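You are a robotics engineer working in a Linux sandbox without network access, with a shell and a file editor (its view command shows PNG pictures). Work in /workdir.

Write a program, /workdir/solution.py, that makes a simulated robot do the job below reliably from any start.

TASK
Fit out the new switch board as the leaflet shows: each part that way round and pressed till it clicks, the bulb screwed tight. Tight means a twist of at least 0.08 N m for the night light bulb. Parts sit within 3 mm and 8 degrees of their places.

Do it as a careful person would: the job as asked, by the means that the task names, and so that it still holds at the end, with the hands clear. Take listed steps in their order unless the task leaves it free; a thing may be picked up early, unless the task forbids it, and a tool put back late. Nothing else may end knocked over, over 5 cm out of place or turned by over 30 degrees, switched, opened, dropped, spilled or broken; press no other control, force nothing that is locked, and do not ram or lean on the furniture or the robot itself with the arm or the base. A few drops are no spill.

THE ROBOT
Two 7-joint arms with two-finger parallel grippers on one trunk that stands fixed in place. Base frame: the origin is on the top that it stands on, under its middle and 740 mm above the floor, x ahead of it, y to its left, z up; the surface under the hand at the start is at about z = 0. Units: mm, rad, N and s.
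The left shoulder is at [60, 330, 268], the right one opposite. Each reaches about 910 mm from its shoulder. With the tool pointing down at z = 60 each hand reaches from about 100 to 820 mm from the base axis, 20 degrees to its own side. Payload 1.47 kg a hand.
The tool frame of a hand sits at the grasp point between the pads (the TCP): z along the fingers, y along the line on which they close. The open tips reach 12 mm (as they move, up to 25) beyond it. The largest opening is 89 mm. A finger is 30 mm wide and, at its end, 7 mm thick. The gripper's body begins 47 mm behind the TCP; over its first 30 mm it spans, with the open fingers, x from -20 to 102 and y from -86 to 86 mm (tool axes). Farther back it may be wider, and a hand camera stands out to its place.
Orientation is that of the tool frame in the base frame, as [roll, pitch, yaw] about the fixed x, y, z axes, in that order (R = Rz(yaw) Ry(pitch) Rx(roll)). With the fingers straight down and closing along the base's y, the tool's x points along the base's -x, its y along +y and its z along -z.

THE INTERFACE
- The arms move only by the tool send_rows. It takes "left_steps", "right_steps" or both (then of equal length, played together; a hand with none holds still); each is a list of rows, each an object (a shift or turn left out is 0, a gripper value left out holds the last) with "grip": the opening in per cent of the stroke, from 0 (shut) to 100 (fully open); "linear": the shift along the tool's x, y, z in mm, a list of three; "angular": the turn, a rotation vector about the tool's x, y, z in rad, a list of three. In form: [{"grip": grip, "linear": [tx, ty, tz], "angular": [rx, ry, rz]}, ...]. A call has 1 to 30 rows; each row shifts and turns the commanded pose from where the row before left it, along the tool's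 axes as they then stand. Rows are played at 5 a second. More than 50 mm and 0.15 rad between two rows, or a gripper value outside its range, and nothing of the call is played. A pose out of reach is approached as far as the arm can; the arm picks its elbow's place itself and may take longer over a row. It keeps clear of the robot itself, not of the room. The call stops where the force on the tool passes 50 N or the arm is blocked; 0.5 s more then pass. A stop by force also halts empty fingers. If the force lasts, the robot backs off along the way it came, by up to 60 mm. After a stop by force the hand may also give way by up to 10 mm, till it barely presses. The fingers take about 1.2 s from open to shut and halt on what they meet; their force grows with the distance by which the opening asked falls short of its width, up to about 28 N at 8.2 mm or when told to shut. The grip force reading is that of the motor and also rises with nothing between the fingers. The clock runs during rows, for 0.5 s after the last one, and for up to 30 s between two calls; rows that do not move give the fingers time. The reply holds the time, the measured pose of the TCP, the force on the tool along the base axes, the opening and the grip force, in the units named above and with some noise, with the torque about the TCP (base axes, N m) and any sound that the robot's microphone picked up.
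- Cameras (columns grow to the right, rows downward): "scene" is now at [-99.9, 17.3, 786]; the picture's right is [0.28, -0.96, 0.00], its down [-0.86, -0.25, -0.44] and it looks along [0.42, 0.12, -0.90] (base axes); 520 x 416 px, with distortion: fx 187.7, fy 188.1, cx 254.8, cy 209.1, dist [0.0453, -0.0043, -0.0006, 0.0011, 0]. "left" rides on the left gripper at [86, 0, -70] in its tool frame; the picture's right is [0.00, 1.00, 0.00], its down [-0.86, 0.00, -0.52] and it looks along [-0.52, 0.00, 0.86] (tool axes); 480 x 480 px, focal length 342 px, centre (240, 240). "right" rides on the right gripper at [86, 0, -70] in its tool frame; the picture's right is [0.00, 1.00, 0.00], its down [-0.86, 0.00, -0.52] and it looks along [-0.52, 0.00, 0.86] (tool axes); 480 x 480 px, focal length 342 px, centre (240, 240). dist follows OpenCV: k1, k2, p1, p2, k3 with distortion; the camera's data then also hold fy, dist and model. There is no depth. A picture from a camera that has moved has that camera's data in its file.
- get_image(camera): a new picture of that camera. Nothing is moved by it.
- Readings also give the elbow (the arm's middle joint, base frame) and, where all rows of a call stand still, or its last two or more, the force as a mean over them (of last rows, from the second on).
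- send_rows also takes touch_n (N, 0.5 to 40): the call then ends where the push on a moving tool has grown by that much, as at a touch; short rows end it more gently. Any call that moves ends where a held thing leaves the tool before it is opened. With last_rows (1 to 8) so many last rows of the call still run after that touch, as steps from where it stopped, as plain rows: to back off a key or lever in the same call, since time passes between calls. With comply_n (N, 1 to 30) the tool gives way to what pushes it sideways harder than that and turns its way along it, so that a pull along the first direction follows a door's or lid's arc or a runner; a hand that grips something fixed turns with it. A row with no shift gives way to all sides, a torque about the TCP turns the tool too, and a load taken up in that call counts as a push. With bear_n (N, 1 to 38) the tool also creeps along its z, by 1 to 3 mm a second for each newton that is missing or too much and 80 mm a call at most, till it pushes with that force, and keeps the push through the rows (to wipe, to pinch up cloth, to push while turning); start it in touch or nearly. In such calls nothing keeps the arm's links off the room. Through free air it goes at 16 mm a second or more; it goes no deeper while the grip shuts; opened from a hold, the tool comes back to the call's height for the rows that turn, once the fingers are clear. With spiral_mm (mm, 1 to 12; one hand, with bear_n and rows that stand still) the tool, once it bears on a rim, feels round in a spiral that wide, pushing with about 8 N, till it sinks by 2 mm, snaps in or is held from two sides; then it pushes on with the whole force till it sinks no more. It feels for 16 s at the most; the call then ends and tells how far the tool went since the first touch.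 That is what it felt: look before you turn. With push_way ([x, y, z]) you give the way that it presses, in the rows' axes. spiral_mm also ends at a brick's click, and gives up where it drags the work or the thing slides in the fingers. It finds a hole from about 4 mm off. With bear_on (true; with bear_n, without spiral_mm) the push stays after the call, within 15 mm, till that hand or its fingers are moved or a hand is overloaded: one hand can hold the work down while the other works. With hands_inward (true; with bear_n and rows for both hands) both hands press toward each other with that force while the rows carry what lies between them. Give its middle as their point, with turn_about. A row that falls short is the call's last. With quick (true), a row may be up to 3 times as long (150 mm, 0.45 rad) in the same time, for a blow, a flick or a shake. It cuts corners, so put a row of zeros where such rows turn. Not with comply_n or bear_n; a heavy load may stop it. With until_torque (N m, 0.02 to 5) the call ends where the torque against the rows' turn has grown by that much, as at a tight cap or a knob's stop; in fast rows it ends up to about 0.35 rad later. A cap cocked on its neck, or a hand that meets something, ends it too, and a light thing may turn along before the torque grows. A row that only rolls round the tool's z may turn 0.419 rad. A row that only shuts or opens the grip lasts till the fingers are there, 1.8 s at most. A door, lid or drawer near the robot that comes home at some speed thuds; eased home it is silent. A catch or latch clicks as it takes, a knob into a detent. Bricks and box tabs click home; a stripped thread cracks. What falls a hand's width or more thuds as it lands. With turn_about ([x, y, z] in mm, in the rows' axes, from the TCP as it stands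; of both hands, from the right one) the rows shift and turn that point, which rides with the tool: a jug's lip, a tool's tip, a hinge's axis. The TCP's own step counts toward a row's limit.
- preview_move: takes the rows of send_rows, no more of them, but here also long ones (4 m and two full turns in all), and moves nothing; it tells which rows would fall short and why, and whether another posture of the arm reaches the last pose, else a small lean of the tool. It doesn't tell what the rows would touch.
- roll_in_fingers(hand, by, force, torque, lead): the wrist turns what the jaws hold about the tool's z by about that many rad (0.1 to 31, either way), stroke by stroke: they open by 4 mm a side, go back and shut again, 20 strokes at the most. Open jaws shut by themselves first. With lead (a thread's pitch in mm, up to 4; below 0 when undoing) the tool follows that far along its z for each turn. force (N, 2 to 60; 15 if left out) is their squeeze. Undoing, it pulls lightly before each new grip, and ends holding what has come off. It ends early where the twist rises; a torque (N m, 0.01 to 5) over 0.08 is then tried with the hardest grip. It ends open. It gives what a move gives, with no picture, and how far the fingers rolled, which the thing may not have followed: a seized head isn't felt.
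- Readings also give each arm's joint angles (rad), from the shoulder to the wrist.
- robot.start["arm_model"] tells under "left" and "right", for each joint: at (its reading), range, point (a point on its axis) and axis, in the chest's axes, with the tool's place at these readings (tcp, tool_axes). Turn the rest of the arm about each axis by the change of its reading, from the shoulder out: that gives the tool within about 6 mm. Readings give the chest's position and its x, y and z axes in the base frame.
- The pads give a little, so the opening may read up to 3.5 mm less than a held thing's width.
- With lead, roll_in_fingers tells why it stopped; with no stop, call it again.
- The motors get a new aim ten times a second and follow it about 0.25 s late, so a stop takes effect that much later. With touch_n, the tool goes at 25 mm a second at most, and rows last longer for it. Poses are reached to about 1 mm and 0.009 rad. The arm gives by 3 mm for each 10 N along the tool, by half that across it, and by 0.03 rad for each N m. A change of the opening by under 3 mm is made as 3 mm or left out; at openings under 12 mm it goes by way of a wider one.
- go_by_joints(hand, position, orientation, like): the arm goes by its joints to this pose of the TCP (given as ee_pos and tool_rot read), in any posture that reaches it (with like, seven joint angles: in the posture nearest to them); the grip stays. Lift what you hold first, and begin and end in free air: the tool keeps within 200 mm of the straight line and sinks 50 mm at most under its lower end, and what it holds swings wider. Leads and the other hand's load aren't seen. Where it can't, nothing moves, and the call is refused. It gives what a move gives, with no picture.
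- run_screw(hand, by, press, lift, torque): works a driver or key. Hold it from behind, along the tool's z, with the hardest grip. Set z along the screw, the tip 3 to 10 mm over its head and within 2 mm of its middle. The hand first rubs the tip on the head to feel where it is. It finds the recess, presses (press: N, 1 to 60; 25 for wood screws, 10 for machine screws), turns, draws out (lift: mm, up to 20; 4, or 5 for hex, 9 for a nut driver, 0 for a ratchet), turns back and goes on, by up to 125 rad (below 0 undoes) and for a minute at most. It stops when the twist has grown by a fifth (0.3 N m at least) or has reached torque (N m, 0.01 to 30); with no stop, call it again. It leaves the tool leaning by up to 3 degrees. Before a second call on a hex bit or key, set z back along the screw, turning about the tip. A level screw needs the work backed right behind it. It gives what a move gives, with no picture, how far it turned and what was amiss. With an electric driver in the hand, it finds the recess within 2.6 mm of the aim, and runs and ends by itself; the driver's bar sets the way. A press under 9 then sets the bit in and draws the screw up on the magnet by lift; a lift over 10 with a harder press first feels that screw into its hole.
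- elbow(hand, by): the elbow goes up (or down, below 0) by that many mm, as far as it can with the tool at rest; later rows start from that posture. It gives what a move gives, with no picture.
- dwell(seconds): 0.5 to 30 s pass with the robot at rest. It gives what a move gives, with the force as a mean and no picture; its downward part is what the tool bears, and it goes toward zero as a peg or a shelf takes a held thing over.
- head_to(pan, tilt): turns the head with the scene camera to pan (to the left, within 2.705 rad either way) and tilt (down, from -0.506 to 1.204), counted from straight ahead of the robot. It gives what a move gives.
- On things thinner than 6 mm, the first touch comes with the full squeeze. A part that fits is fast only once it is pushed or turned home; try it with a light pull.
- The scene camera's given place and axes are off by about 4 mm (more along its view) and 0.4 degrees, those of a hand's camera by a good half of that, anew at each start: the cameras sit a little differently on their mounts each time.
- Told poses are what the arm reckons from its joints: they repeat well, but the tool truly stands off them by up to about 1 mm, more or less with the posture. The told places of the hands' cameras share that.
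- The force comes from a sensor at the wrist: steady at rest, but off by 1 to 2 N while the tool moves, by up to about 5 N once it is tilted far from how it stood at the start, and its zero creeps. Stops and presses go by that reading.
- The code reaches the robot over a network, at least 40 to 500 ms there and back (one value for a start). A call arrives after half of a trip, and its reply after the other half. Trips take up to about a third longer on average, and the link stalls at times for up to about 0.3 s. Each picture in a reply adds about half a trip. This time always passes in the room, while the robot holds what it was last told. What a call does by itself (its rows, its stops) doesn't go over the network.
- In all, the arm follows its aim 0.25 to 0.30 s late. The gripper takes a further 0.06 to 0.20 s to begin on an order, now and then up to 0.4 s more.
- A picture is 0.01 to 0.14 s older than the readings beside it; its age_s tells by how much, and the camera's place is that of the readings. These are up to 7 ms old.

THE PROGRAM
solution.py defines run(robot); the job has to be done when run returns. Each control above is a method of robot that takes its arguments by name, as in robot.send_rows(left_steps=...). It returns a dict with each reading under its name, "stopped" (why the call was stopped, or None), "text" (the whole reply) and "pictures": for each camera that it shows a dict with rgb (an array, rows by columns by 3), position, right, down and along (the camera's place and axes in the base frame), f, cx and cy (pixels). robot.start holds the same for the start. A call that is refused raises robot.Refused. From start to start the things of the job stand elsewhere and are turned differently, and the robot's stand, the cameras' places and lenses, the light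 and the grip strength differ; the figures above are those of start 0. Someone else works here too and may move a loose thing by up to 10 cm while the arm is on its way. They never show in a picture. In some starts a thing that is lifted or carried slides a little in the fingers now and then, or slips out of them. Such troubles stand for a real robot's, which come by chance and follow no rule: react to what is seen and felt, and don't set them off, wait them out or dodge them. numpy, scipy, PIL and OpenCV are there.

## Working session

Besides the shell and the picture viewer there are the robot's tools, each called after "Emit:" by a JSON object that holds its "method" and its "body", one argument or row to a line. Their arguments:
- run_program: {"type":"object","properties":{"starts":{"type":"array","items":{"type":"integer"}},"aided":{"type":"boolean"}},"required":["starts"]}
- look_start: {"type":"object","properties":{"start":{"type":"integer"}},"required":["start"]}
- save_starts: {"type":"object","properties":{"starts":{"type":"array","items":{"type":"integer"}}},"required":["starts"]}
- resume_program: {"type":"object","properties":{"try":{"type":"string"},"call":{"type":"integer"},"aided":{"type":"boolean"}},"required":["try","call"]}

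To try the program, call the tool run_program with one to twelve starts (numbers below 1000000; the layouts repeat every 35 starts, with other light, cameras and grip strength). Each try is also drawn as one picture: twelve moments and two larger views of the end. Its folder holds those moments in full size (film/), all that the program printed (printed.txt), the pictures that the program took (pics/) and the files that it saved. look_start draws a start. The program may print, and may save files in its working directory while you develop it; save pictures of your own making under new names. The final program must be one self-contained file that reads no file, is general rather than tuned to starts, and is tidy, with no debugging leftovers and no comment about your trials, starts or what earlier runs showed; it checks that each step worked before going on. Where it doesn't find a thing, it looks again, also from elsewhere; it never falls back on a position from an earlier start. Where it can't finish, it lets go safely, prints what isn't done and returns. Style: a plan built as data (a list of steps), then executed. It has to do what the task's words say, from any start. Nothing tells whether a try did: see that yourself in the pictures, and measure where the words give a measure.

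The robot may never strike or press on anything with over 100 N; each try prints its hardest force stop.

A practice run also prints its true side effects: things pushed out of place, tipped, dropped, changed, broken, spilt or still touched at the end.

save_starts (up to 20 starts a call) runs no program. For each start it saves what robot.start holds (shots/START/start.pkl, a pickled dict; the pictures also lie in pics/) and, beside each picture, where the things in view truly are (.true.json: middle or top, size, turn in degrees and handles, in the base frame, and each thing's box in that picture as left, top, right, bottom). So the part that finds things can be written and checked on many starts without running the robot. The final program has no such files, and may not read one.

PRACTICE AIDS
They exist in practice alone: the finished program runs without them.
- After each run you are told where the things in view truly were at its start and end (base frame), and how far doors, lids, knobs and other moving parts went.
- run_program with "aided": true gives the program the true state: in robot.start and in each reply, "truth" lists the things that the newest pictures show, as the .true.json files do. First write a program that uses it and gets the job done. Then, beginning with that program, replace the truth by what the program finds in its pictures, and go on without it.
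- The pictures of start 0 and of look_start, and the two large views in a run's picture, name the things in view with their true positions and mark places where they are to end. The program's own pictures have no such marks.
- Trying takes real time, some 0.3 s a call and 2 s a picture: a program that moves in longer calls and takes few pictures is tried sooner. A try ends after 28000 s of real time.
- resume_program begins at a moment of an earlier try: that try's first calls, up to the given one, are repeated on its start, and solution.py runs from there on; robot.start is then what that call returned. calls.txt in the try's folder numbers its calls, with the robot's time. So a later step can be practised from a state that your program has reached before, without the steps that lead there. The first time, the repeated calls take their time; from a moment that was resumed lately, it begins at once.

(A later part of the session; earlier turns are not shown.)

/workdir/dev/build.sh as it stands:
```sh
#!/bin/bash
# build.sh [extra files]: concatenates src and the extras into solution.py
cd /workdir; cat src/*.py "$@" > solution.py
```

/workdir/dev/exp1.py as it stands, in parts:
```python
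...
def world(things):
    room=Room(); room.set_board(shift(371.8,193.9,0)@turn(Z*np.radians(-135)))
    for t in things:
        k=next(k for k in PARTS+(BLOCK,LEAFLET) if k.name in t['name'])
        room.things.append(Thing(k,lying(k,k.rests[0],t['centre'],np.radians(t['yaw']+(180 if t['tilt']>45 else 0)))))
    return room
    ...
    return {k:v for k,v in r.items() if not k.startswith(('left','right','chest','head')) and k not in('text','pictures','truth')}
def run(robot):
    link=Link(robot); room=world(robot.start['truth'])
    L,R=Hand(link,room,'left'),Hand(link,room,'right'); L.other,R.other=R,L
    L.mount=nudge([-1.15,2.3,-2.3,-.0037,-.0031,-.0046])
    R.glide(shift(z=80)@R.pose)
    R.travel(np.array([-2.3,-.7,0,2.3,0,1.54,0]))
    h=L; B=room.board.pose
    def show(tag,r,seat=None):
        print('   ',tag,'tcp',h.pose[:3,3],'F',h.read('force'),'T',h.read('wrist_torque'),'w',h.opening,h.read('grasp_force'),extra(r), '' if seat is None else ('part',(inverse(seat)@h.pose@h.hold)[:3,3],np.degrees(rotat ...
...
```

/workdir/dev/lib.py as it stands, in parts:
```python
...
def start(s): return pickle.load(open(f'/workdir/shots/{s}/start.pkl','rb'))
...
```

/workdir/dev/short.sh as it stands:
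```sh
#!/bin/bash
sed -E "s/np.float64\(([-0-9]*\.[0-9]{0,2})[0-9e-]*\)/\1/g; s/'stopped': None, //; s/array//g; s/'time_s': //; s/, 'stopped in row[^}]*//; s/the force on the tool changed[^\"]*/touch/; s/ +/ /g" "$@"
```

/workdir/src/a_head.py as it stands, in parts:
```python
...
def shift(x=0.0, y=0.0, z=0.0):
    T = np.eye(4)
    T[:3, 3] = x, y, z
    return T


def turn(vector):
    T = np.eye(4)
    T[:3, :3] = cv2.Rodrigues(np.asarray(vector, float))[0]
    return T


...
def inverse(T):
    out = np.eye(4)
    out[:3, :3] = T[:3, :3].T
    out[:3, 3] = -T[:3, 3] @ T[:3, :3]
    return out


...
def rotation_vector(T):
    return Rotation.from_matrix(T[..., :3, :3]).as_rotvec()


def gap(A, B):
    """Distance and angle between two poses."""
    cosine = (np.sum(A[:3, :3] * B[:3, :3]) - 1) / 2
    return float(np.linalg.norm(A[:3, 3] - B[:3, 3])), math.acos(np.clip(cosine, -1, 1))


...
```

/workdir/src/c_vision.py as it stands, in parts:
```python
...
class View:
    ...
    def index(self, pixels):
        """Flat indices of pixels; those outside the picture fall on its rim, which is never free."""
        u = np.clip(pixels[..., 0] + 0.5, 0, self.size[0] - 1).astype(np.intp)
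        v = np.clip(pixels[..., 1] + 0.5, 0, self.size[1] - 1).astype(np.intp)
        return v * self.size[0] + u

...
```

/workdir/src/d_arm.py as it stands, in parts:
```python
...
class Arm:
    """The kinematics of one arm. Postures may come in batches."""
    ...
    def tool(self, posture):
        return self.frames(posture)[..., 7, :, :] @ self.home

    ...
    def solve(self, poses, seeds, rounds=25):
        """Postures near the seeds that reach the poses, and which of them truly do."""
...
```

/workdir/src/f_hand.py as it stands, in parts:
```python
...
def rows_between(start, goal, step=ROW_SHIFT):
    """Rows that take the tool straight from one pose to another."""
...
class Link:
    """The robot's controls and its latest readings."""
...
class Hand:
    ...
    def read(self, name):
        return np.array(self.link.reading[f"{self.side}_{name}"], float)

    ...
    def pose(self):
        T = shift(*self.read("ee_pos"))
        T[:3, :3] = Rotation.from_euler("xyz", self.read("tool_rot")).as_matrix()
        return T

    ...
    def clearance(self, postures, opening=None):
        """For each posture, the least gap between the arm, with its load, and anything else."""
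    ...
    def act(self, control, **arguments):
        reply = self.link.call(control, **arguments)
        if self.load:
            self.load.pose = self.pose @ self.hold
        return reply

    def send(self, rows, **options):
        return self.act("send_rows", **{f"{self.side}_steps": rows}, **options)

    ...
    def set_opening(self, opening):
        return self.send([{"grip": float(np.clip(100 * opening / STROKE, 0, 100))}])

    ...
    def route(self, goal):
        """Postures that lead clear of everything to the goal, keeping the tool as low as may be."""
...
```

View /workdir/v/a.png

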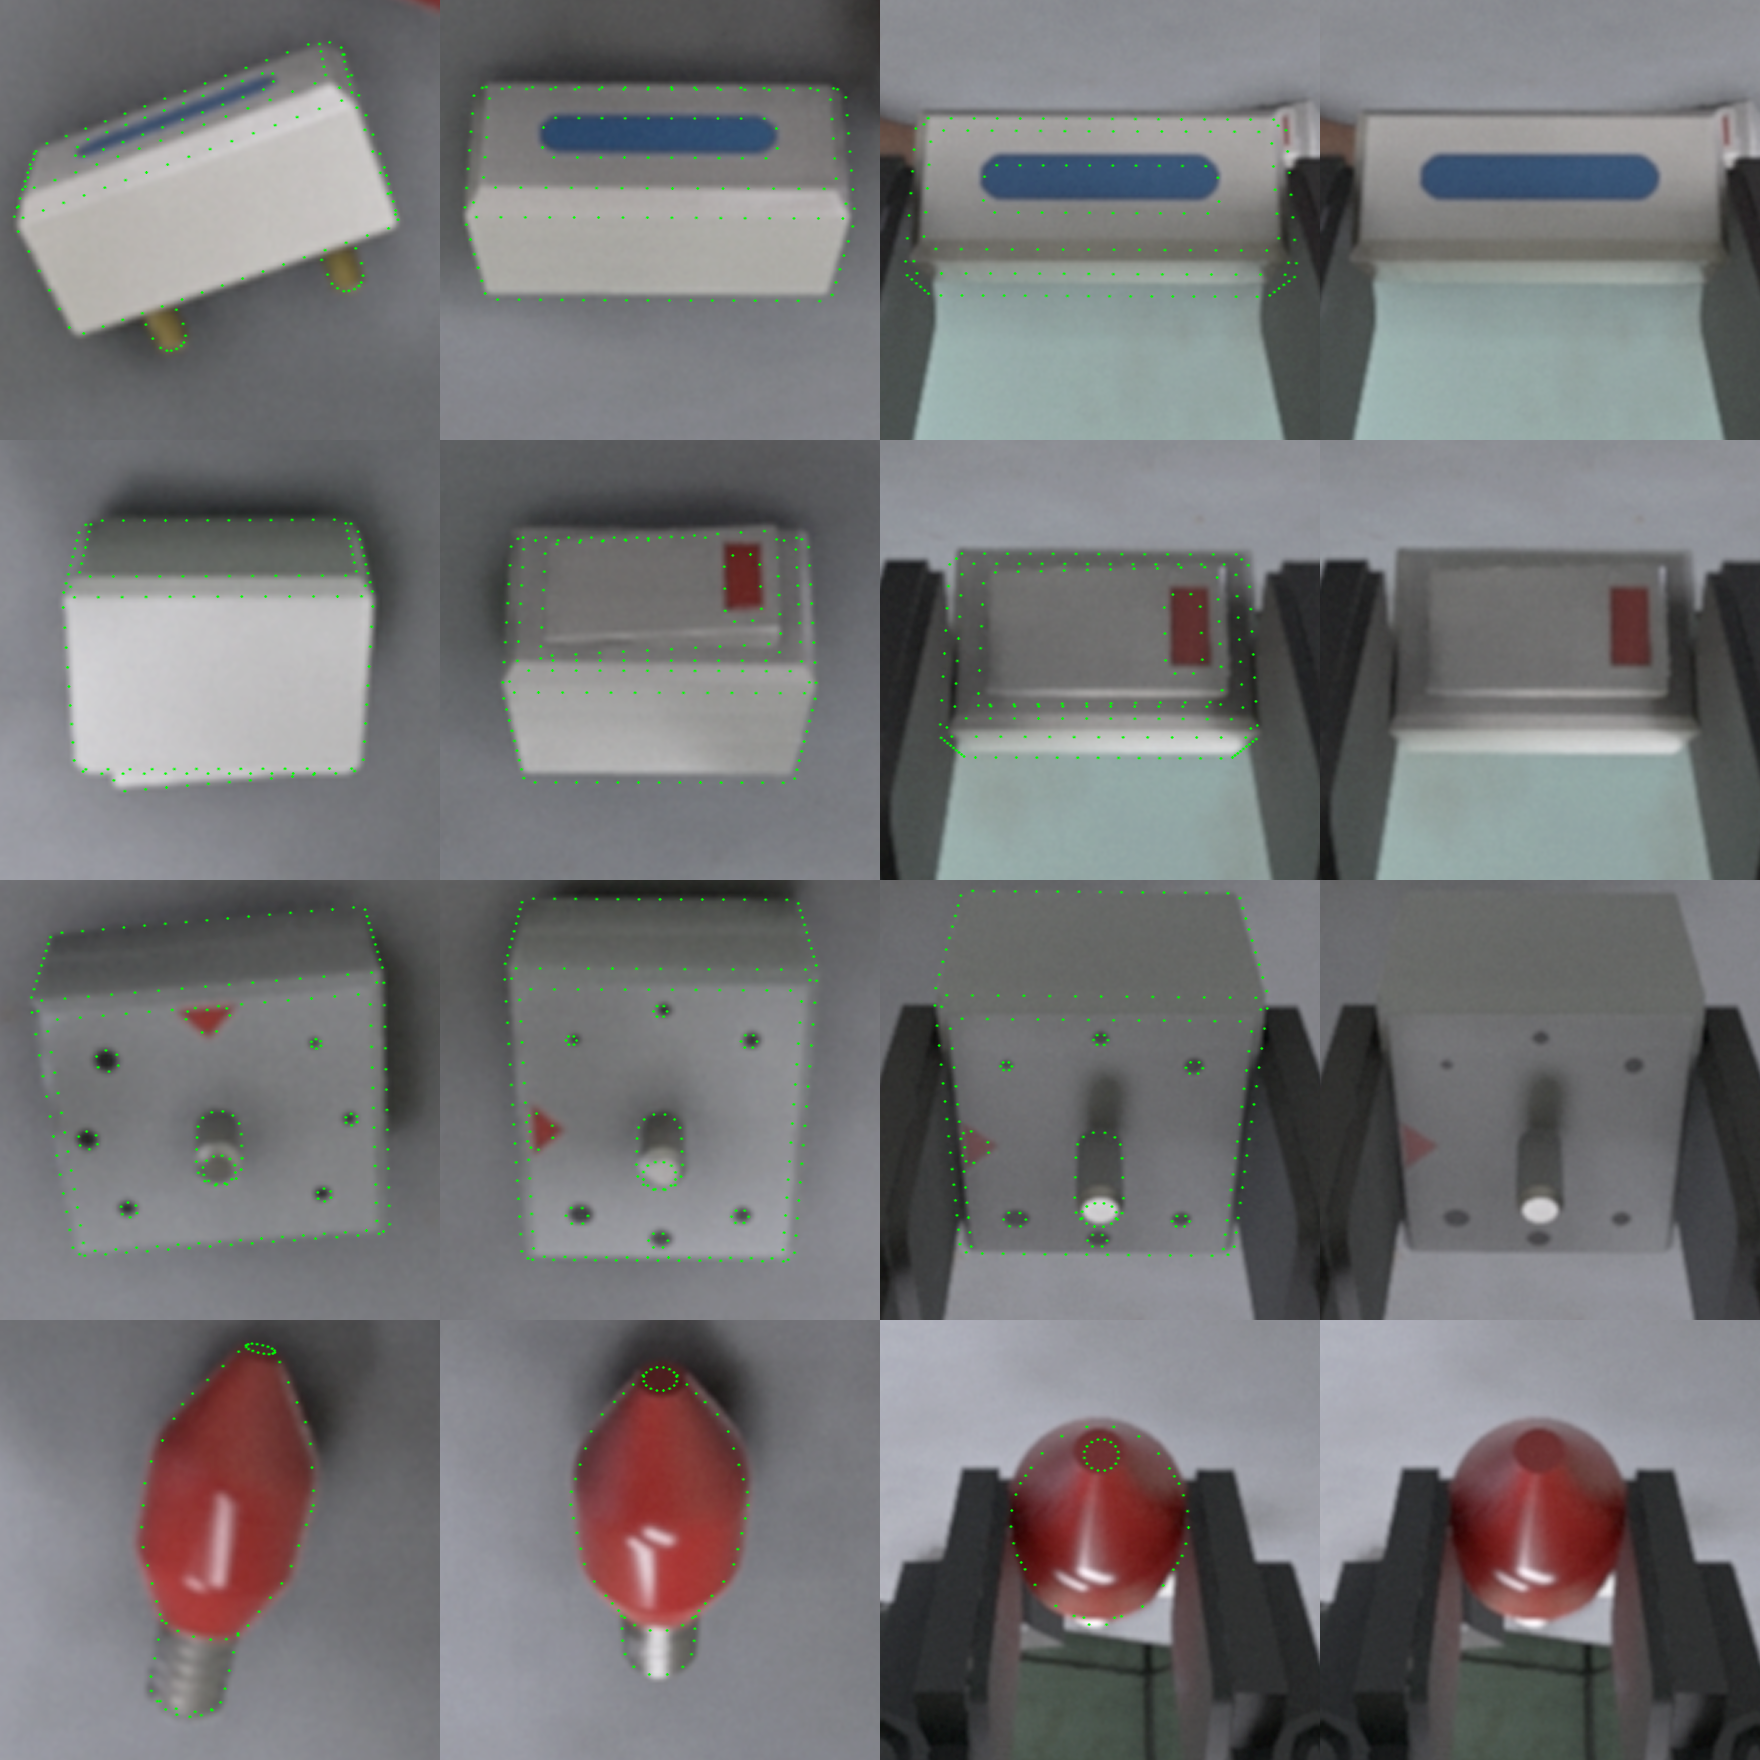

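```bash
cd /workdir && python - <<'E'
s=open('dev/exp1.py').read()
open('dev/expbase.py','w').write(s[:s.index('def run(robot)')])
E
cat > dev/exp2.py <<'E'
def run(robot):
    print(list(robot.start))
    link=Link(robot); room=world([])
    L,R=Hand(link,room,'left'),Hand(link,room,'right'); L.other,R.other=R,L; h=L
    def go(q,up=0):
        q=np.array(q,float); T=shift(z=up)@h.arm.tool(q); q=h.arm.solve(T,q[None])[0][0]; t=time.time()
        P=h.arm.tool(np.linspace(h.posture,q,20))[:,:3,3]
        info=f'z {P[0,2]:.0f} {P[:,2].min():.0f} {P[:,2].max():.0f} {P[-1,2]:.0f} dev {np.linalg.norm(P-np.linspace(P[0],P[-1],20),axis=1).max():.0f} clear {h.clearance(np.linspace(h.posture,q,20)).min():.0f}'
        try:
            r=h.act("go_by_joints", hand=h.side, position=T[:3, 3].tolist(), like=q.tolist(),orientation=Rotation.from_matrix(T[:3, :3]).as_euler("xyz").tolist())
            print('ok',q,up,h.posture-q,info,r['time_s'],round(time.time()-t,1)); return T
        except Trouble as e: print('NO',q,up,info,e,round(time.time()-t,1))
    q0=h.posture; q1=np.array([1.05,0.52,0,2.2,2.08,-1.07,-0.46])
    way=h.route(q1); print(way)
    for up in (0,60,150,300):
        if go(way[0],up) is not None: go(q0,0)
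    for up in (0,60,150,300):
        if go(q1,up) is not None: go(q0,0)
    go(q0,150)
    for t in np.linspace(0,1,9)[1:]:
        q=q0+(q1-q0)*t; go(q,250-h.arm.tool(q)[2,3])
    for up in (100,60,30,0): go(q1,up)
    print(robot.preview_move(left_steps=rows_between(h.pose,h.arm.tool(q1)))['text'])
    # settling
    T=go([0,0,0,2,0,1.14,0.5])
    if T is None: return
    def err(tag): print(tag,(h.pose[:3,3]-T[:3,3]),1e3*rotation_vector(h.pose@inverse(T)),h.read('force'),link.reading['time_s'])
    err('go')
    for k in range(2): h.act('dwell',seconds=1); err('dwell')
    for k in range(2): h.send([{}]*2); err('zero')
    for k,d in enumerate([(0,0,-40),(10,0,0),(1,0,0),(1,0,0),(-1,0,0),(.3,0,0),(.3,0,0),(.3,0,0),(0,.5,0),(0,.5,0),(0,0,-1),(0,0,-1),(0,0,-5),(0,0,-5),(0,0,-5),(0,0,20),(0,0,-20),(0,0,20),(0,0,-20)]):
        G=shift(*d)@T; h.send(rows_between(T,G)); T=G; err(d)
        if k<2: h.act('dwell',seconds=1); err('  dwell')
    for k in range(5):
        G=shift(0,0,-6)@T; h.send(rows_between(T,G,2),touch_n=6); T=G; err('touch')
    for k in range(4):
        G=shift(0,0,6)@T; h.send(rows_between(T,G,2)+[{}]*3); T=G; err('still')
E
dev/build.sh dev/expbase.py dev/exp2.py
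```

```text
(no output)
```

Emit:
{"method": "resume_program", "body": {
  "try": "007_start0",
  "call": 41,
  "aided": true
}}

```text
start 0: the program ran to its end; ended at 112 s after 57 calls; force stops 0; side effects: sb fuse1 is still touched; picture: runs/008_start0/film.png
truly, at the start (base frame, mm): small circuit breaker middle [405.0, 500.0, 17.0], turned 24.0 degrees; fuse carrier middle [796.0, 228.0, 10.0], turned 7.0 degrees; fuse carrier middle [603.0, 409.0, 10.0], turned 157.0 degrees; switch module middle [433.0, 589.0, 12.0], turned 84.0 degrees; switch module middle [775.0, 397.0, 12.0], turned 176.0 degrees; socket module middle [316.0, 396.0, 15.0], turned 49.0 degrees; fan speed module middle [205.0, 65.0, 21.0], turned -40.0 degrees; face frame middle [59.0, -123.0, 8.0], turned -142.0 degrees; fan speed knob middle [274.0, 20.0, 9.0], turned 156.0 degrees; night light bulb middle [574.0, 459.0, 12.0], turned 66.0 degrees; switch board leaflet middle [519.0, -115.0, 133.0], turned -130.0 degrees; parts block middle [686.0, 225.0, 12.0], turned -160.0 degrees
truly, at the end (base frame, mm): small circuit breaker middle [332.0, 553.0, 17.0], turned 22.0 degrees; fuse carrier middle [796.0, 228.0, 10.0], turned 7.0 degrees; fuse carrier middle [547.0, 332.0, 153.0], turned -151.0 degrees; switch module middle [433.0, 589.0, 12.0], turned 84.0 degrees; switch module middle [775.0, 397.0, 12.0], turned 176.0 degrees; socket module middle [316.0, 396.0, 15.0], turned 49.0 degrees; fan speed module middle [205.0, 65.0, 21.0], turned -40.0 degrees; face frame middle [59.0, -123.0, 8.0], turned -142.0 degrees; fan speed knob middle [274.0, 20.0, 9.0], turned 156.0 degrees; night light bulb middle [574.0, 459.0, 12.0], turned 66.0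 degrees; parts block middle [686.0, 225.0, 12.0], turned -160.0 degrees
2 dev 17 clear 60 74.0 3.0
go [-0.47 -0.5  -0.03] [ 2.97 -2.47 -2.13] [-0.1  0.  -0.5] 74.0
dwell [-0.27 -0.4   0.07] [ 1.05 -3.52 -1.14] [-0.2 -0.2 -0.1] 75.6
dwell [-0.27 -0.5   0.07] [ 1.05 -3.52 -1.14] [-0.1  0.  -0.5] 77.1
zero [-0.27 -0.5   0.07] [ 1.05 -3.52 -1.14] [-0.2 -0.3 -0.5] 78.2
zero [-0.27 -0.4   0.07] [ 1.05 -3.52 -1.14] [-0.1  0.  -0.6] 79.2
(0, 0, -40) [ 0.03 -0.3  -0.13] [ 0.09 -1.76 -1.14] [-0.5  0.5 -0.3] 80.3
  dwell [ 0.03 -0.3   0.17] [ 1.05 -3.52 -1.14] [-0.3  0.5  0. ] 81.8
(10, 0, 0) [ 0.03  0.4  -0.03] [ 0.09 -1.76 -1.14] [-0.3 -0.2 -0.1] 82.7
  dwell [-0.17  0.4   0.07] [ 1.05 -3.52 -1.14] [-0.4 -0.1 -0.1] 84.2
(1, 0, 0) [ 0.13 -0.5  -0.23] [ 1.05 -3.52 -1.14] [ 0.   0.2 -0.4] 85.1
(1, 0, 0) [ 0.13 -0.1  -0.43] [ 1.05 -3.52 -1.14] [-0.2 -0.1 -0.2] 85.9
(-1, 0, 0) [-0.07 -0.6  -0.43] [ 1.05 -3.52 -1.14] [-0.4  0.  -0.1] 86.7
(0.3, 0, 0) [-0.27 -0.5  -0.33] [ 1.05 -3.52 -1.14] [-0.3  0.  -0.2] 87.6
(0.3, 0, 0) [0.43 0.   0.57] [ 1.05 -3.52 -1.14] [-0.2 -0.2 -0.4] 88.4
(0.3, 0, 0) [0.03 0.   0.47] [ 1.05 -3.52 -1.14] [-0.2 -0.2 -0.4] 89.2
(0, 0.5, 0) [-0.27  0.3   0.27] [ 1.05 -3.52 -1.14] [ 0.2  0.1 -0.4] 90.1
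(0, 0.5, 0) [-0.27 -0.3   0.37] [ 1.05 -3.52 -1.14] [ 0.1 -0.1 -0.3] 90.9
(0, 0, -1) [-0.17 -0.1  -0.03] [ 1.05 -3.52 -1.14] [-0.4  0.2 -0.4] 91.7
(0, 0, -1) [-0.47 -0.1  -0.33] [ 1.05 -3.52 -1.14] [-0.2  0.1 -0.2] 92.6
(0, 0, -5) [-0.07 -0.1   0.37] [ 1.05 -3.52 -1.14] [-0.1 -0.2 -0.2] 93.4
(0, 0, -5) [ 0.03 -0.2  -0.13] [ 1.05 -3.52 -1.14] [-0.1  0.1 -0.4] 94.2
(0, 0, -5) [ 0.13 -0.1  -0.53] [ 0.09 -1.76 -1.14] [-0.1 -0.5  0. ] 95.0
(0, 0, 20) [ 0.13 -0.1   0.27] [ 1.05 -3.52 -1.14] [-0.4 -0.1  0. ] 95.9
(0, 0, -20) [-0.17 -0.4   0.17] [ 1.05 -3.52 -1.14] [-0.4 -0.1 -0.2] 96.7
(0, 0, 20) [-0.27  0.4  -0.43] [ 1.05 -3.52 -1.14] [-0.3 -0.1  0. ] 97.5
(0, 0, -20) [-0.17 -0.1  -0.23] [ 0.09 -1.76 -1.14] [-0.2  0.1 -0.8] 98.4
touch [ 0.03  0.1  -0.13] [ 1.05 -3.52 -1.14] [-0.5 -0.1 -0.3] 99.8
touch [ 0.13  0.1  -0.03] [ 1.05 -3.52 -1.14] [ 0.1 -0.1  0. ] 101.0
touch [ 0.33 -0.1   0.27] [ 1.05 -3.52 -1.14] [-0.1 -0.2  0. ] 102.3
touch [0.03 0.   0.07] [ 0.09 -1.76 -1.14] [-0.5  0.  -0.3] 103.5
touch [0.53 0.   0.17] [ 1.05 -3.52 -1.14] [ 0.   0.2 -0.3] 104.7
still [-0.27 -0.1   0.07] [ 1.05 -3.52 -1.14] [-0.7  0.1 -0.4] 106.6
still [-0.17 -0.2  -0.03] [ 1.05 -3.52 -1.14] [ 0.   0.1 -0.7] 108.4
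still [ 0.53 -0.1   0.07] [ 1.05 -3.52 -1.14] [-0.2  0.1 -0.4] 110.2
still [0.03 0.1  0.27] [ 1.05 -3.52 -1.14] [-0.3 -0.1 -0.3] 112.1
```

```bash
cd /workdir && dev/short.sh $(ls -d runs/* | tail -1)/printed.txt
```

```text
['stopped', 'text', 'time_s', 'left_ee_pos', 'left_tool_rot', 'left_force', 'left_wrist_torque', 'left_width', 'left_grasp_force', 'left_joint angles', 'left_elbow', 'right_ee_pos', 'right_tool_rot', 'right_force', 'right_wrist_torque', 'right_width', 'right_grasp_force', 'right_joint angles', 'right_elbow', "left joints allow a turn about the tool's z of", 'chest position', 'chest axes', 'head pan, tilt', 'truth', 'pictures', 'arm_model']
[([ 1.05, 0.52, 0. , 2.2 , 2.08, -1.07, -0.46])]
NO [ 1.05 0.52 0. 2.2 2.08 -1.07 -0.46] 0 z 93 72 118 118 dev 71 clear 21 go_by_joints was refused: it found no way there; nothing moved 0.4
NO [ 1.02 0.37 0.01 2.18 2.14 -1.15 -0.63] 60 z 93 92 178 178 dev 77 clear 59 go_by_joints was refused: it found no way there; nothing moved 0.4
NO [ 0.98 0.21 0.03 2.07 2.2 -1.3 -0.87] 150 z 93 93 268 268 dev 92 clear 60 go_by_joints was refused: it found no way there; nothing moved 0.3
NO [ 0.95 0.11 0.02 1.69 2.25 -1.56 -1.28] 300 z 93 93 418 418 dev 137 clear 60 go_by_joints was refused: it found no way there; nothing moved 0.4
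NO [ 1.05 0.52 0. 2.2 2.08 -1.07 -0.46] 0 z 93 72 118 118 dev 71 clear 21 go_by_joints was refused: it found no way there; nothing moved 0.3
NO [ 1.02 0.37 0.01 2.18 2.14 -1.15 -0.63] 60 z 93 92 178 178 dev 77 clear 59 go_by_joints was refused: it found no way there; nothing moved 0.3
NO [ 0.98 0.21 0.03 2.07 2.2 -1.3 -0.87] 150 z 93 93 268 268 dev 92 clear 60 go_by_joints was refused: it found no way there; nothing moved 0.4
NO [ 0.95 0.11 0.02 1.69 2.25 -1.56 -1.28] 300 z 93 93 418 418 dev 137 clear 60 go_by_joints was refused: it found no way there; nothing moved 0.4
ok [ 0.36 -0.08 -0.59 2.27 0.73 0.5 1.92] 150 [-0.03 0. 0.02 -0. -0. 0.01 0. ] z 93 93 243 243 dev 9 clear 60 67.8 2.1
ok [ 0.33 -0.11 -0.45 2.31 0.45 0.39 2.01] 167.33142819121827 [ 0.01 0. -0.02 -0. 0. 0. 0. ] z 243 243 250 250 dev 2 clear 60 69.0 1.4
ok [-0.24 -0.12 0.21 2.35 0.24 0.35 2.04] 174.35827629505616 [ 0.01 0. -0.01 -0. -0. 0. 0. ] z 250 250 253 250 dev 3 clear 60 70.6 2.0
NO [ 0.08 0.18 0.05 1.75 2.92 -0.66 -0.84] 177.99510556155792 z 250 250 348 250 dev 151 clear 60 go_by_joints was refused: it found no way there; nothing moved 0.5
NO [ 0.49 0.17 -0.19 1.82 2.68 -0.71 -0.75] 177.8774975806582 z 250 250 347 250 dev 145 clear 60 go_by_joints was refused: it found no way there; nothing moved 0.2
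NO [ 0.55 0.16 -0.04 1.9 2.42 -0.83 -0.65] 173.59734087633979 z 250 250 346 250 dev 143 clear 60 go_by_joints was refused: it found no way there; nothing moved 0.3
NO [ 0.71 0.17 -0.03 1.98 2.29 -0.97 -0.66] 164.76207209799395 z 250 250 340 250 dev 146 clear 60 go_by_joints was refused: it found no way there; nothing moved 0.4
NO [ 0.86 0.19 -0.01 2.04 2.22 -1.12 -0.73] 151.066513685789 z 250 250 332 250 dev 152 clear 60 go_by_joints was refused: it found no way there; nothing moved 0.4
NO [ 0.99 0.24 0.03 2.1 2.19 -1.27 -0.83] 132.37056557151243 z 250 250 321 250 dev 160 clear 60 go_by_joints was refused: it found no way there; nothing moved 0.4
NO [ 1. 0.29 0.02 2.14 2.17 -1.22 -0.74] 100 z 250 218 296 218 dev 153 clear 60 go_by_joints was refused: it found no way there; nothing moved 0.4
NO [ 1.02 0.37 0.01 2.18 2.14 -1.15 -0.63] 60 z 250 178 271 178 dev 147 clear 60 go_by_joints was refused: it found no way there; nothing moved 0.4
NO [ 1.04 0.44 0.01 2.19 2.11 -1.11 -0.54] 30 z 250 148 257 148 dev 144 clear 60 go_by_joints was refused: it found no way there; nothing moved 0.5
NO [ 1.05 0.52 0. 2.2 2.08 -1.07 -0.46] 0 z 250 118 250 118 dev 142 clear 56 go_by_joints was refused: it found no way there; nothing moved 0.4
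every row is in reach
ok [0. 0. 0. 2. 0. 1.14 0.5 ] 0 [-0.14 -0. 0.14 0. -0. -0. -0. ] z 250 238 250 242 dev 17 clear 60 74.0 3.0
go [-0.47 -0.5 -0.03] [ 2.97 -2.47 -2.13] [-0.1 0. -0.5] 74.0
dwell [-0.27 -0.4 0.07] [ 1.05 -3.52 -1.14] [-0.2 -0.2 -0.1] 75.6
dwell [-0.27 -0.5 0.07] [ 1.05 -3.52 -1.14] [-0.1 0. -0.5] 77.1
zero [-0.27 -0.5 0.07] [ 1.05 -3.52 -1.14] [-0.2 -0.3 -0.5] 78.2
zero [-0.27 -0.4 0.07] [ 1.05 -3.52 -1.14] [-0.1 0. -0.6] 79.2
(0, 0, -40) [ 0.03 -0.3 -0.13] [ 0.09 -1.76 -1.14] [-0.5 0.5 -0.3] 80.3
 dwell [ 0.03 -0.3 0.17] [ 1.05 -3.52 -1.14] [-0.3 0.5 0. ] 81.8
(10, 0, 0) [ 0.03 0.4 -0.03] [ 0.09 -1.76 -1.14] [-0.3 -0.2 -0.1] 82.7
 dwell [-0.17 0.4 0.07] [ 1.05 -3.52 -1.14] [-0.4 -0.1 -0.1] 84.2
(1, 0, 0) [ 0.13 -0.5 -0.23] [ 1.05 -3.52 -1.14] [ 0. 0.2 -0.4] 85.1
(1, 0, 0) [ 0.13 -0.1 -0.43] [ 1.05 -3.52 -1.14] [-0.2 -0.1 -0.2] 85.9
(-1, 0, 0) [-0.07 -0.6 -0.43] [ 1.05 -3.52 -1.14] [-0.4 0. -0.1] 86.7
(0.3, 0, 0) [-0.27 -0.5 -0.33] [ 1.05 -3.52 -1.14] [-0.3 0. -0.2] 87.6
(0.3, 0, 0) [0.43 0. 0.57] [ 1.05 -3.52 -1.14] [-0.2 -0.2 -0.4] 88.4
(0.3, 0, 0) [0.03 0. 0.47] [ 1.05 -3.52 -1.14] [-0.2 -0.2 -0.4] 89.2
(0, 0.5, 0) [-0.27 0.3 0.27] [ 1.05 -3.52 -1.14] [ 0.2 0.1 -0.4] 90.1
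(0, 0.5, 0) [-0.27 -0.3 0.37] [ 1.05 -3.52 -1.14] [ 0.1 -0.1 -0.3] 90.9
(0, 0, -1) [-0.17 -0.1 -0.03] [ 1.05 -3.52 -1.14] [-0.4 0.2 -0.4] 91.7
(0, 0, -1) [-0.47 -0.1 -0.33] [ 1.05 -3.52 -1.14] [-0.2 0.1 -0.2] 92.6
(0, 0, -5) [-0.07 -0.1 0.37] [ 1.05 -3.52 -1.14] [-0.1 -0.2 -0.2] 93.4
(0, 0, -5) [ 0.03 -0.2 -0.13] [ 1.05 -3.52 -1.14] [-0.1 0.1 -0.4] 94.2
(0, 0, -5) [ 0.13 -0.1 -0.53] [ 0.09 -1.76 -1.14] [-0.1 -0.5 0. ] 95.0
(0, 0, 20) [ 0.13 -0.1 0.27] [ 1.05 -3.52 -1.14] [-0.4 -0.1 0. ] 95.9
(0, 0, -20) [-0.17 -0.4 0.17] [ 1.05 -3.52 -1.14] [-0.4 -0.1 -0.2] 96.7
(0, 0, 20) [-0.27 0.4 -0.43] [ 1.05 -3.52 -1.14] [-0.3 -0.1 0. ] 97.5
(0, 0, -20) [-0.17 -0.1 -0.23] [ 0.09 -1.76 -1.14] [-0.2 0.1 -0.8] 98.4
touch [ 0.03 0.1 -0.13] [ 1.05 -3.52 -1.14] [-0.5 -0.1 -0.3] 99.8
touch [ 0.13 0.1 -0.03] [ 1.05 -3.52 -1.14] [ 0.1 -0.1 0. ] 101.0
touch [ 0.33 -0.1 0.27] [ 1.05 -3.52 -1.14] [-0.1 -0.2 0. ] 102.3
touch [0.03 0. 0.07] [ 0.09 -1.76 -1.14] [-0.5 0. -0.3] 103.5
touch [0.53 0. 0.17] [ 1.05 -3.52 -1.14] [ 0. 0.2 -0.3] 104.7
still [-0.27 -0.1 0.07] [ 1.05 -3.52 -1.14] [-0.7 0.1 -0.4] 106.6
still [-0.17 -0.2 -0.03] [ 1.05 -3.52 -1.14] [ 0. 0.1 -0.7] 108.4
still [ 0.53 -0.1 0.07] [ 1.05 -3.52 -1.14] [-0.2 0.1 -0.4] 110.2
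still [0.03 0.1 0.27] [ 1.05 -3.52 -1.14] [-0.3 -0.1 -0.3] 112.1
```

```bash
cd /workdir && python - <<'E'
s=open('dev/exp2.py').read()
s=s[:s.index('    q0=h.posture; q1=')].replace("    print(list(robot.start))\n","")
s+='''    go(h.posture,200)
    go([0,-.2,0,1.9,0,.6,2.0])
    for j5,j7 in ((0,2.0),(1.5,0.0)):
        for j6 in (.3,0,-.2,-.4,-.7,-1.1): go([0,-.2,0,1.9,j5,j6,j7])
    go([0,-.2,0,1.9,2.0,.5,0]); go([0,-.2,0,1.9,2.8,.5,0]); go([0,-.2,0,1.9,2.8,-.7,0]); go([0,-.2,0,1.9,1.5,.5,0])
    for j6 in (1.2,2.0,2.3,2.6): go([0,-.2,0,1.5,0,j6,0])
    go([0,-.2,0,1.9,0,1.4,-2.9]); go([0,-.2,0,1.9,0,1.4,2.9]);go([0,-.2,0,1.9,0,1.4,3.0]); go([0,-.2,0,1.9,0,1.4,0])
    h.set_opening(0)
    go([-0.24,-0.12,0.21,2.35,0.24,0.35,2.04]); go([0.49,0.17,-0.19,1.82,2.68,-0.71,-0.75])
'''
open('dev/exp3.py','w').write(s)
E
dev/build.sh dev/expbase.py dev/exp3.py
```

```text
(no output)
```

Emit:
{"method": "resume_program", "body": {
  "try": "007_start0",
  "call": 41
}}

```text
start 0: the program ran to its end; ended at 90 s after 29 calls; force stops 0; side effects: sb fuse1 is still touched; picture: runs/009_start0/film.png
truly, at the start (base frame, mm): small circuit breaker middle [405.0, 500.0, 17.0], turned 24.0 degrees; fuse carrier middle [796.0, 228.0, 10.0], turned 7.0 degrees; fuse carrier middle [603.0, 409.0, 10.0], turned 157.0 degrees; switch module middle [433.0, 589.0, 12.0], turned 84.0 degrees; switch module middle [775.0, 397.0, 12.0], turned 176.0 degrees; socket module middle [316.0, 396.0, 15.0], turned 49.0 degrees; fan speed module middle [205.0, 65.0, 21.0], turned -40.0 degrees; face frame middle [59.0, -123.0, 8.0], turned -142.0 degrees; fan speed knob middle [274.0, 20.0, 9.0], turned 156.0 degrees; night light bulb middle [574.0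, 459.0, 12.0], turned 66.0 degrees; switch board leaflet middle [519.0, -115.0, 133.0], turned -130.0 degrees; parts block middle [686.0, 225.0, 12.0], turned -160.0 degrees
truly, at the end (base frame, mm): small circuit breaker middle [332.0, 553.0, 17.0], turned 22.0 degrees; fuse carrier middle [796.0, 228.0, 10.0], turned 7.0 degrees; fuse carrier middle [572.0, 283.0, 227.0], turned -111.0 degrees; switch module middle [433.0, 589.0, 12.0], turned 84.0 degrees; switch module middle [775.0, 397.0, 12.0], turned 176.0 degrees; socket module middle [316.0, 396.0, 15.0], turned 49.0 degrees; fan speed module middle [205.0, 65.0, 21.0], turned -40.0 degrees; face frame middle [59.0, -123.0, 8.0], turned -142.0 degrees; fan speed knob middle [274.0, 20.0, 9.0], turned 156.0 degrees; night light bulb middle [574.0, 459.0, 12.0], turned 66.0 degrees; parts block middle [686.0, 225.0, 12.0], turned -160.0 degrees; switch board leaflet middle [519.0, -115.0, 133.0], turned -130.0 degrees
1.5 -0.2  0. ] 0 z 845 578 845 578 dev 84 clear 60 go_by_joints was refused: it found no way there; nothing moved 0.3
ok [ 0.  -0.2  0.   1.9  1.5 -0.4  0. ] 0 [-0.02 -0.    0.02  0.    0.    0.01  0.  ] z 845 585 845 585 dev 75 clear 60 80.8 3.9
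ok [ 0.  -0.2  0.   1.9  1.5 -0.7  0. ] 0 [-0.05 -0.    0.05  0.    0.    0.01  0.  ] z 584 584 596 596 dev 3 clear 60 82.0 1.5
ok [ 0.  -0.2  0.   1.9  1.5 -1.1  0. ] 0 [-0.01 -0.    0.01 -0.    0.   -0.   -0.  ] z 596 596 610 610 dev 5 clear 60 83.4 1.7
NO [ 0.  -0.2  0.   1.9  2.   0.5  0. ] 0 z 611 544 611 587 dev 88 clear 60 go_by_joints was refused: it found no way there; nothing moved 0.3
NO [ 0.  -0.2  0.   1.9  2.8  0.5  0. ] 0 z 611 493 614 614 dev 130 clear 60 go_by_joints was refused: it found no way there; nothing moved 0.2
ok [ 0.  -0.2  0.   1.9  2.8 -0.7  0. ] 0 [ 0.05 -0.   -0.04  0.   -0.01 -0.    0.01] z 611 378 611 378 dev 54 clear 60 86.7 3.5
NO [ 0.  -0.2  0.   1.9  1.5  0.5  0. ] 0 z 377 377 566 562 dev 97 clear 60 go_by_joints was refused: it found no way there; nothing moved 0.5
NO [ 0.  -0.2  0.   1.5  0.   1.2  0. ] 0 z 377 377 694 580 dev 234 clear 60 go_by_joints was refused: it found no way there; nothing moved 0.3
NO [ 0.  -0.2  0.   1.5  0.   2.   0. ] 0 z 377 377 672 476 dev 324 clear 60 go_by_joints was refused: it found no way there; nothing moved 0.5
NO [ 0.  -0.2  0.   1.5  0.   2.3  0. ] 0 z 377 377 670 477 dev 347 clear 60 go_by_joints was refused: it found no way there; nothing moved 0.3
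NO [ 0.  -0.2  0.   1.5  0.   2.6  0. ] 0 z 377 377 671 501 dev 362 clear 39 go_by_joints was refused: it found no way there; nothing moved 0.6
NO [ 0.  -0.2  0.   1.9  0.   1.4 -2.9] 0 z 377 355 565 355 dev 255 clear 60 go_by_joints was refused: it found no way there; nothing moved 0.3
NO [ 0.  -0.2  0.   1.9  0.   1.4  2.9] 0 z 377 355 565 355 dev 255 clear 60 go_by_joints was refused: it found no way there; nothing moved 0.3
NO [ 0.  -0.2  0.   1.9  0.   1.4  3. ] 0 z 377 355 565 355 dev 255 clear 60 go_by_joints was refused: it found no way there; nothing moved 0.3
NO [ 0.  -0.2  0.   1.9  0.   1.4  0. ] 0 z 377 355 565 355 dev 255 clear 60 go_by_joints was refused: it found no way there; nothing moved 0.3
NO [-0.24 -0.12  0.21  2.35  0.24  0.35  2.04] 0 z 377 247 427 247 dev 155 clear 60 go_by_joints was refused: it found no way there; nothing moved 0.3
ok [ 0.49  0.17 -0.19  1.82  2.68 -0.71 -0.75] 0 [-0.04 -0.    0.05  0.01 -0.03  0.    0.03] z 377 249 377 249 dev 9 clear 60 90.0 2.0
```

```bash
cd /workdir && dev/short.sh $(ls -d runs/* | tail -1)/printed.txt | head -14
```

```text
ok [ 0.3 -0.15 -0.54 2.21 0.56 0.59 2.09] 200 [ 0.01 -0. -0.01 0. -0.01 -0. -0. ] z 93 93 293 293 dev 19 clear 60 67.3 2.3
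ok [ 0. -0.2 0. 1.9 0. 0.6 2. ] 0 [-0.01 0. 0. -0. -0. 0. 0. ] z 293 293 491 491 dev 11 clear 60 69.7 2.7
ok [ 0. -0.2 0. 1.9 0. 0.3 2. ] 0 [-0.01 -0. 0.01 0.01 0. -0.01 0. ] z 490 490 565 565 dev 3 clear 60 70.8 1.7
ok [ 0. -0.2 0. 1.9 0. 0. 2. ] 0 [-0.02 -0. 0.02 0. 0.01 0. -0.01] z 563 563 642 642 dev 3 clear 60 72.0 1.4
ok [ 0. -0.2 0. 1.9 0. -0.2 2. ] 0 [-0.02 -0. 0.02 0.01 0.03 -0.01 -0.02] z 642 642 692 692 dev 1 clear 60 73.2 1.5
ok [ 0. -0.2 0. 1.9 0. -0.4 2. ] 0 [ 0.02 -0. -0.01 -0. 0.02 0.01 -0.03] z 691 691 738 738 dev 1 clear 60 75.1 2.2
ok [ 0. -0.2 0. 1.9 0. -0.7 2. ] 0 [ 0.04 0. -0.03 0. 0.01 -0.01 -0.02] z 738 738 796 796 dev 3 clear 60 76.2 1.6
ok [ 0. -0.2 0. 1.9 0. -1.1 2. ] 0 [ 0.05 -0. -0.04 0. 0. 0. -0.02] z 795 795 845 845 dev 5 clear 60 77.5 1.6
NO [ 0. -0.2 0. 1.9 1.5 0.3 0. ] 0 z 845 565 845 565 dev 121 clear 60 go_by_joints was refused: it found no way there; nothing moved 0.3
NO [ 0. -0.2 0. 1.9 1.5 0. 0. ] 0 z 845 572 845 572 dev 97 clear 60 go_by_joints was refused: it found no way there; nothing moved 0.4
NO [ 0. -0.2 0. 1.9 1.5 -0.2 0. ] 0 z 845 578 845 578 dev 84 clear 60 go_by_joints was refused: it found no way there; nothing moved 0.3
ok [ 0. -0.2 0. 1.9 1.5 -0.4 0. ] 0 [-0.02 -0. 0.02 0. 0. 0.01 0. ] z 845 585 845 585 dev 75 clear 60 80.8 3.9
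ok [ 0. -0.2 0. 1.9 1.5 -0.7 0. ] 0 [-0.05 -0. 0.05 0. 0. 0.01 0. ] z 584 584 596 596 dev 3 clear 60 82.0 1.5
ok [ 0. -0.2 0. 1.9 1.5 -1.1 0. ] 0 [-0.01 -0. 0.01 -0. 0. -0. -0. ] z 596 596 610 610 dev 5 clear 60 83.4 1.7
```

```bash
cd /workdir/dev && cat > t9.py <<'E'
from lib import *
import re
A=Arm(start(0)['arm_model']['left'],shift(0,0,268))
for f in ('008','009'):
    q0=np.array([0.34,0.3,-0.56,2.26,1.54,0.48,1.21])
    for l in open(f'../runs/{f}_start0/printed.txt'):
        if l[:2] not in('ok','NO'): continue
        q=np.array(re.search(r'\[(.*?)\]',l).group(1).split(),float)
        T=A.tool(np.linspace(q0,q,21)); g=T[:,2,:3]; z=T[:,:3,2]
        rv=rotation_vector(inverse(T[0])@T[-1]); dv=max(gap(T[k],T[0]@turn(rv*k/20))[1] for k in range(21))
        ang=lambda a,b:np.degrees(np.arccos(np.clip(a@b,-1,1)))
        lean=ang(z,-Z)
        print(l[:2],q,'rot %3.0f slerpdev %3.0f grav end %3.0f max %3.0f z-axis %3.0f max %3.0f lean %3.0f %3.0f (%3.0f..%3.0f)'%(np.degrees(np.linalg.norm(rv)),np.degrees(dv),ang(g[-1],g[0]),ang(g,g[0]).max(),ang(z[-1],z[0]),ang(z,z[0]).max(),lean[0],lean[-1],lean.min(),lean.max()), 'mid off both %3.0f'%np.minimum(ang(z,z[0]),ang(z,z[-1])).max())
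        if l[:2]=='ok': q0=q
E
python t9.py
```

```text
NO [ 1.05  0.52  0.    2.2   2.08 -1.07 -0.46] rot 134 slerpdev   9 grav end  90 max  90 z-axis  47 max  47 lean  38  52 ( 33.. 52) mid off both  23
NO [ 1.02  0.37  0.01  2.18  2.14 -1.15 -0.63] rot 134 slerpdev  12 grav end  90 max  90 z-axis  47 max  47 lean  38  52 ( 35.. 52) mid off both  23
NO [ 0.98  0.21  0.03  2.07  2.2  -1.3  -0.87] rot 134 slerpdev  18 grav end  90 max  90 z-axis  48 max  48 lean  38  52 ( 38.. 52) mid off both  23
NO [ 0.95  0.11  0.02  1.69  2.25 -1.56 -1.28] rot 134 slerpdev  28 grav end  90 max  90 z-axis  47 max  47 lean  38  52 ( 38.. 56) mid off both  25
NO [ 1.05  0.52  0.    2.2   2.08 -1.07 -0.46] rot 134 slerpdev   9 grav end  90 max  90 z-axis  47 max  47 lean  38  52 ( 33.. 52) mid off both  23
NO [ 1.02  0.37  0.01  2.18  2.14 -1.15 -0.63] rot 134 slerpdev  12 grav end  90 max  90 z-axis  47 max  47 lean  38  52 ( 35.. 52) mid off both  23
NO [ 0.98  0.21  0.03  2.07  2.2  -1.3  -0.87] rot 134 slerpdev  18 grav end  90 max  90 z-axis  48 max  48 lean  38  52 ( 38.. 52) mid off both  23
NO [ 0.95  0.11  0.02  1.69  2.25 -1.56 -1.28] rot 134 slerpdev  28 grav end  90 max  90 z-axis  47 max  47 lean  38  52 ( 38.. 56) mid off both  25
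ok [ 0.36 -0.08 -0.59  2.27  0.73  0.5   1.92] rot   1 slerpdev   2 grav end   0 max   1 z-axis   0 max   2 lean  38  38 ( 38.. 38) mid off both   2
ok [ 0.33 -0.11 -0.45  2.31  0.45  0.39  2.01] rot  15 slerpdev   0 grav end  13 max  13 z-axis   6 max   6 lean  38  35 ( 35.. 38) mid off both   3
ok [-0.24 -0.12  0.21  2.35  0.24  0.35  2.04] rot  17 slerpdev   0 grav end  13 max  13 z-axis   6 max   6 lean  35  33 ( 33.. 35) mid off both   3
NO [ 0.08  0.18  0.05  1.75  2.92 -0.66 -0.84] rot  16 slerpdev  29 grav end  13 max  30 z-axis   6 max  30 lean  33  33 ( 33.. 61) mid off both  28
NO [ 0.49  0.17 -0.19  1.82  2.68 -0.71 -0.75] rot  33 slerpdev  29 grav end  26 max  32 z-axis  12 max  29 lean  33  34 ( 33.. 61) mid off both  29
NO [ 0.55  0.16 -0.04  1.9   2.42 -0.83 -0.65] rot  50 slerpdev  31 grav end  39 max  39 z-axis  18 max  29 lean  33  37 ( 33.. 61) mid off both  29
NO [ 0.71  0.17 -0.03  1.98  2.29 -0.97 -0.66] rot  67 slerpdev  33 grav end  52 max  52 z-axis  25 max  29 lean  33  40 ( 33.. 61) mid off both  29
NO [ 0.86  0.19 -0.01  2.04  2.22 -1.12 -0.73] rot  84 slerpdev  36 grav end  65 max  65 z-axis  31 max  31 lean  33  46 ( 33.. 62) mid off both  30
NO [ 0.99  0.24  0.03  2.1   2.19 -1.27 -0.83] rot 103 slerpdev  38 grav end  78 max  78 z-axis  37 max  37 lean  33  52 ( 33.. 62) mid off both  30
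NO [ 1.    0.29  0.02  2.14  2.17 -1.22 -0.74] rot 102 slerpdev  36 grav end  78 max  78 z-axis  37 max  37 lean  33  52 ( 33.. 59) mid off both  27
NO [ 1.02  0.37  0.01  2.18  2.14 -1.15 -0.63] rot 102 slerpdev  34 grav end  77 max  77 z-axis  37 max  37 lean  33  52 ( 33.. 55) mid off both  23
NO [ 1.04  0.44  0.01  2.19  2.11 -1.11 -0.54] rot 102 slerpdev  32 grav end  77 max  77 z-axis  37 max  37 lean  33  52 ( 33.. 52) mid off both  22
NO [ 1.05  0.52  0.    2.2   2.08 -1.07 -0.46] rot 102 slerpdev  31 grav end  77 max  77 z-axis  37 max  37 lean  33  52 ( 33.. 52) mid off both  20
ok [0.   0.   0.   2.   0.   1.14 0.5 ] rot 105 slerpdev   5 grav end  33 max  33 z-axis  33 max  33 lean  33   0 (  0.. 33) mid off both  16
ok [ 0.3  -0.15 -0.54  2.21  0.56  0.59  2.09] rot   0 slerpdev   4 grav end   0 max   3 z-axis   0 max   4 lean  38  38 ( 38.. 39) mid off both   4
ok [ 0.  -0.2  0.   1.9  0.   0.6  2. ] rot  52 slerpdev   2 grav end  44 max  44 z-axis  18 max  18 lean  38  48 ( 38.. 48) mid off both   9
ok [ 0.  -0.2  0.   1.9  0.   0.3  2. ] rot  17 slerpdev   0 grav end  17 max  17 z-axis  17 max  17 lean  48  65 ( 48.. 65) mid off both   9
ok [ 0.  -0.2  0.   1.9  0.   0.   2. ] rot  17 slerpdev   0 grav end  17 max  17 z-axis  17 max  17 lean  65  83 ( 65.. 83) mid off both   9
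ok [ 0.  -0.2  0.   1.9  0.  -0.2  2. ] rot  11 slerpdev   0 grav end  11 max  11 z-axis  11 max  11 lean  83  94 ( 83.. 94) mid off both   6
ok [ 0.  -0.2  0.   1.9  0.  -0.4  2. ] rot  11 slerpdev   0 grav end  11 max  11 z-axis  11 max  11 lean  94 106 ( 94..106) mid off both   6
ok [ 0.  -0.2  0.   1.9  0.  -0.7  2. ] rot  17 slerpdev   0 grav end  17 max  17 z-axis  17 max  17 lean 106 123 (106..123) mid off both   9
ok [ 0.  -0.2  0.   1.9  0.  -1.1  2. ] rot  23 slerpdev   0 grav end  23 max  23 z-axis  23 max  23 lean 123 146 (123..146) mid off both  11
NO [ 0.  -0.2  0.   1.9  1.5  0.3  0. ] rot  68 slerpdev  32 grav end  68 max  68 z-axis  66 max  66 lean 146  82 ( 81..146) mid off both  40
NO [ 0.  -0.2  0.   1.9  1.5  0.   0. ] rot  69 slerpdev  27 grav end  67 max  67 z-axis  63 max  63 lean 146  83 ( 83..146) mid off both  36
NO [ 0.  -0.2  0.   1.9  1.5 -0.2  0. ] rot  71 slerpdev  23 grav end  67 max  67 z-axis  63 max  63 lean 146  84 ( 84..146) mid off both  34
ok [ 0.  -0.2  0.   1.9  1.5 -0.4  0. ] rot  75 slerpdev  21 grav end  66 max  66 z-axis  64 max  64 lean 146  85 ( 85..146) mid off both  33
ok [ 0.  -0.2  0.   1.9  1.5 -0.7  0. ] rot  17 slerpdev   0 grav end   3 max   3 z-axis  17 max  17 lean  85  87 ( 85.. 87) mid off both   9
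ok [ 0.  -0.2  0.   1.9  1.5 -1.1  0. ] rot  23 slerpdev   0 grav end   3 max   3 z-axis  23 max  23 lean  87  90 ( 87.. 90) mid off both  11
NO [ 0.  -0.2  0.   1.9  2.   0.5  0. ] rot  95 slerpdev   6 grav end  34 max  34 z-axis  89 max  89 lean  90  95 ( 80.. 95) mid off both  45
NO [ 0.  -0.2  0.   1.9  2.8  0.5  0. ] rot 113 slerpdev  16 grav end  78 max  78 z-axis  74 max  74 lean  90 110 ( 72..110) mid off both  46
ok [ 0.  -0.2  0.   1.9  2.8 -0.7  0. ] rot  77 slerpdev   4 grav end  77 max  77 z-axis  60 max  60 lean  90  46 ( 46.. 90) mid off both  30
NO [ 0.  -0.2  0.   1.9  1.5  0.5  0. ] rot  98 slerpdev  12 grav end  64 max  64 z-axis  54 max  54 lean  46  82 ( 46.. 86) mid off both  33
NO [ 0.  -0.2  0.   1.5  0.   1.2  0. ] rot 166 slerpdev  49 grav end  79 max  88 z-axis  14 max  54 lean  46  37 ( 37.. 93) mid off both  54
NO [ 0.  -0.2  0.   1.5  0.   2.   0. ] rot 172 slerpdev  69 grav end  38 max  76 z-axis  54 max  63 lean  46   9 (  8.. 94) mid off both  63
NO [ 0.  -0.2  0.   1.5  0.   2.3  0. ] rot 175 slerpdev  77 grav end  25 max  74 z-axis  71 max  71 lean  46  26 ( 19.. 95) mid off both  68
NO [ 0.  -0.2  0.   1.5  0.   2.6  0. ] rot 178 slerpdev  85 grav end  19 max  73 z-axis  88 max  88 lean  46  43 ( 29.. 97) mid off both  73
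NO [ 0.  -0.2  0.   1.9  0.   1.4 -2.9] rot  49 slerpdev 171 grav end  44 max 120 z-axis  43 max  47 lean  46   2 (  2.. 84) mid off both  47
NO [ 0.  -0.2  0.   1.9  0.   1.4  2.9] rot  43 slerpdev  62 grav end  43 max  43 z-axis  43 max  47 lean  46   2 (  2.. 84) mid off both  47
NO [ 0.  -0.2  0.   1.9  0.   1.4  3. ] rot  43 slerpdev  62 grav end  43 max  43 z-axis  43 max  47 lean  46   2 (  2.. 84) mid off both  47
NO [ 0.  -0.2  0.   1.9  0.   1.4  0. ] rot 170 slerpdev  52 grav end  48 max  70 z-axis  43 max  47 lean  46   2 (  2.. 84) mid off both  47
NO [-0.24 -0.12  0.21  2.35  0.24  0.35  2.04] rot  40 slerpdev  29 grav end  17 max  25 z-axis  19 max  23 lean  46  33 ( 33.. 69) mid off both  23
ok [ 0.49  0.17 -0.19  1.82  2.68 -0.71 -0.75] rot  68 slerpdev   1 grav end  42 max  42 z-axis  12 max  12 lean  46  34 ( 34.. 46) mid off both   6
```

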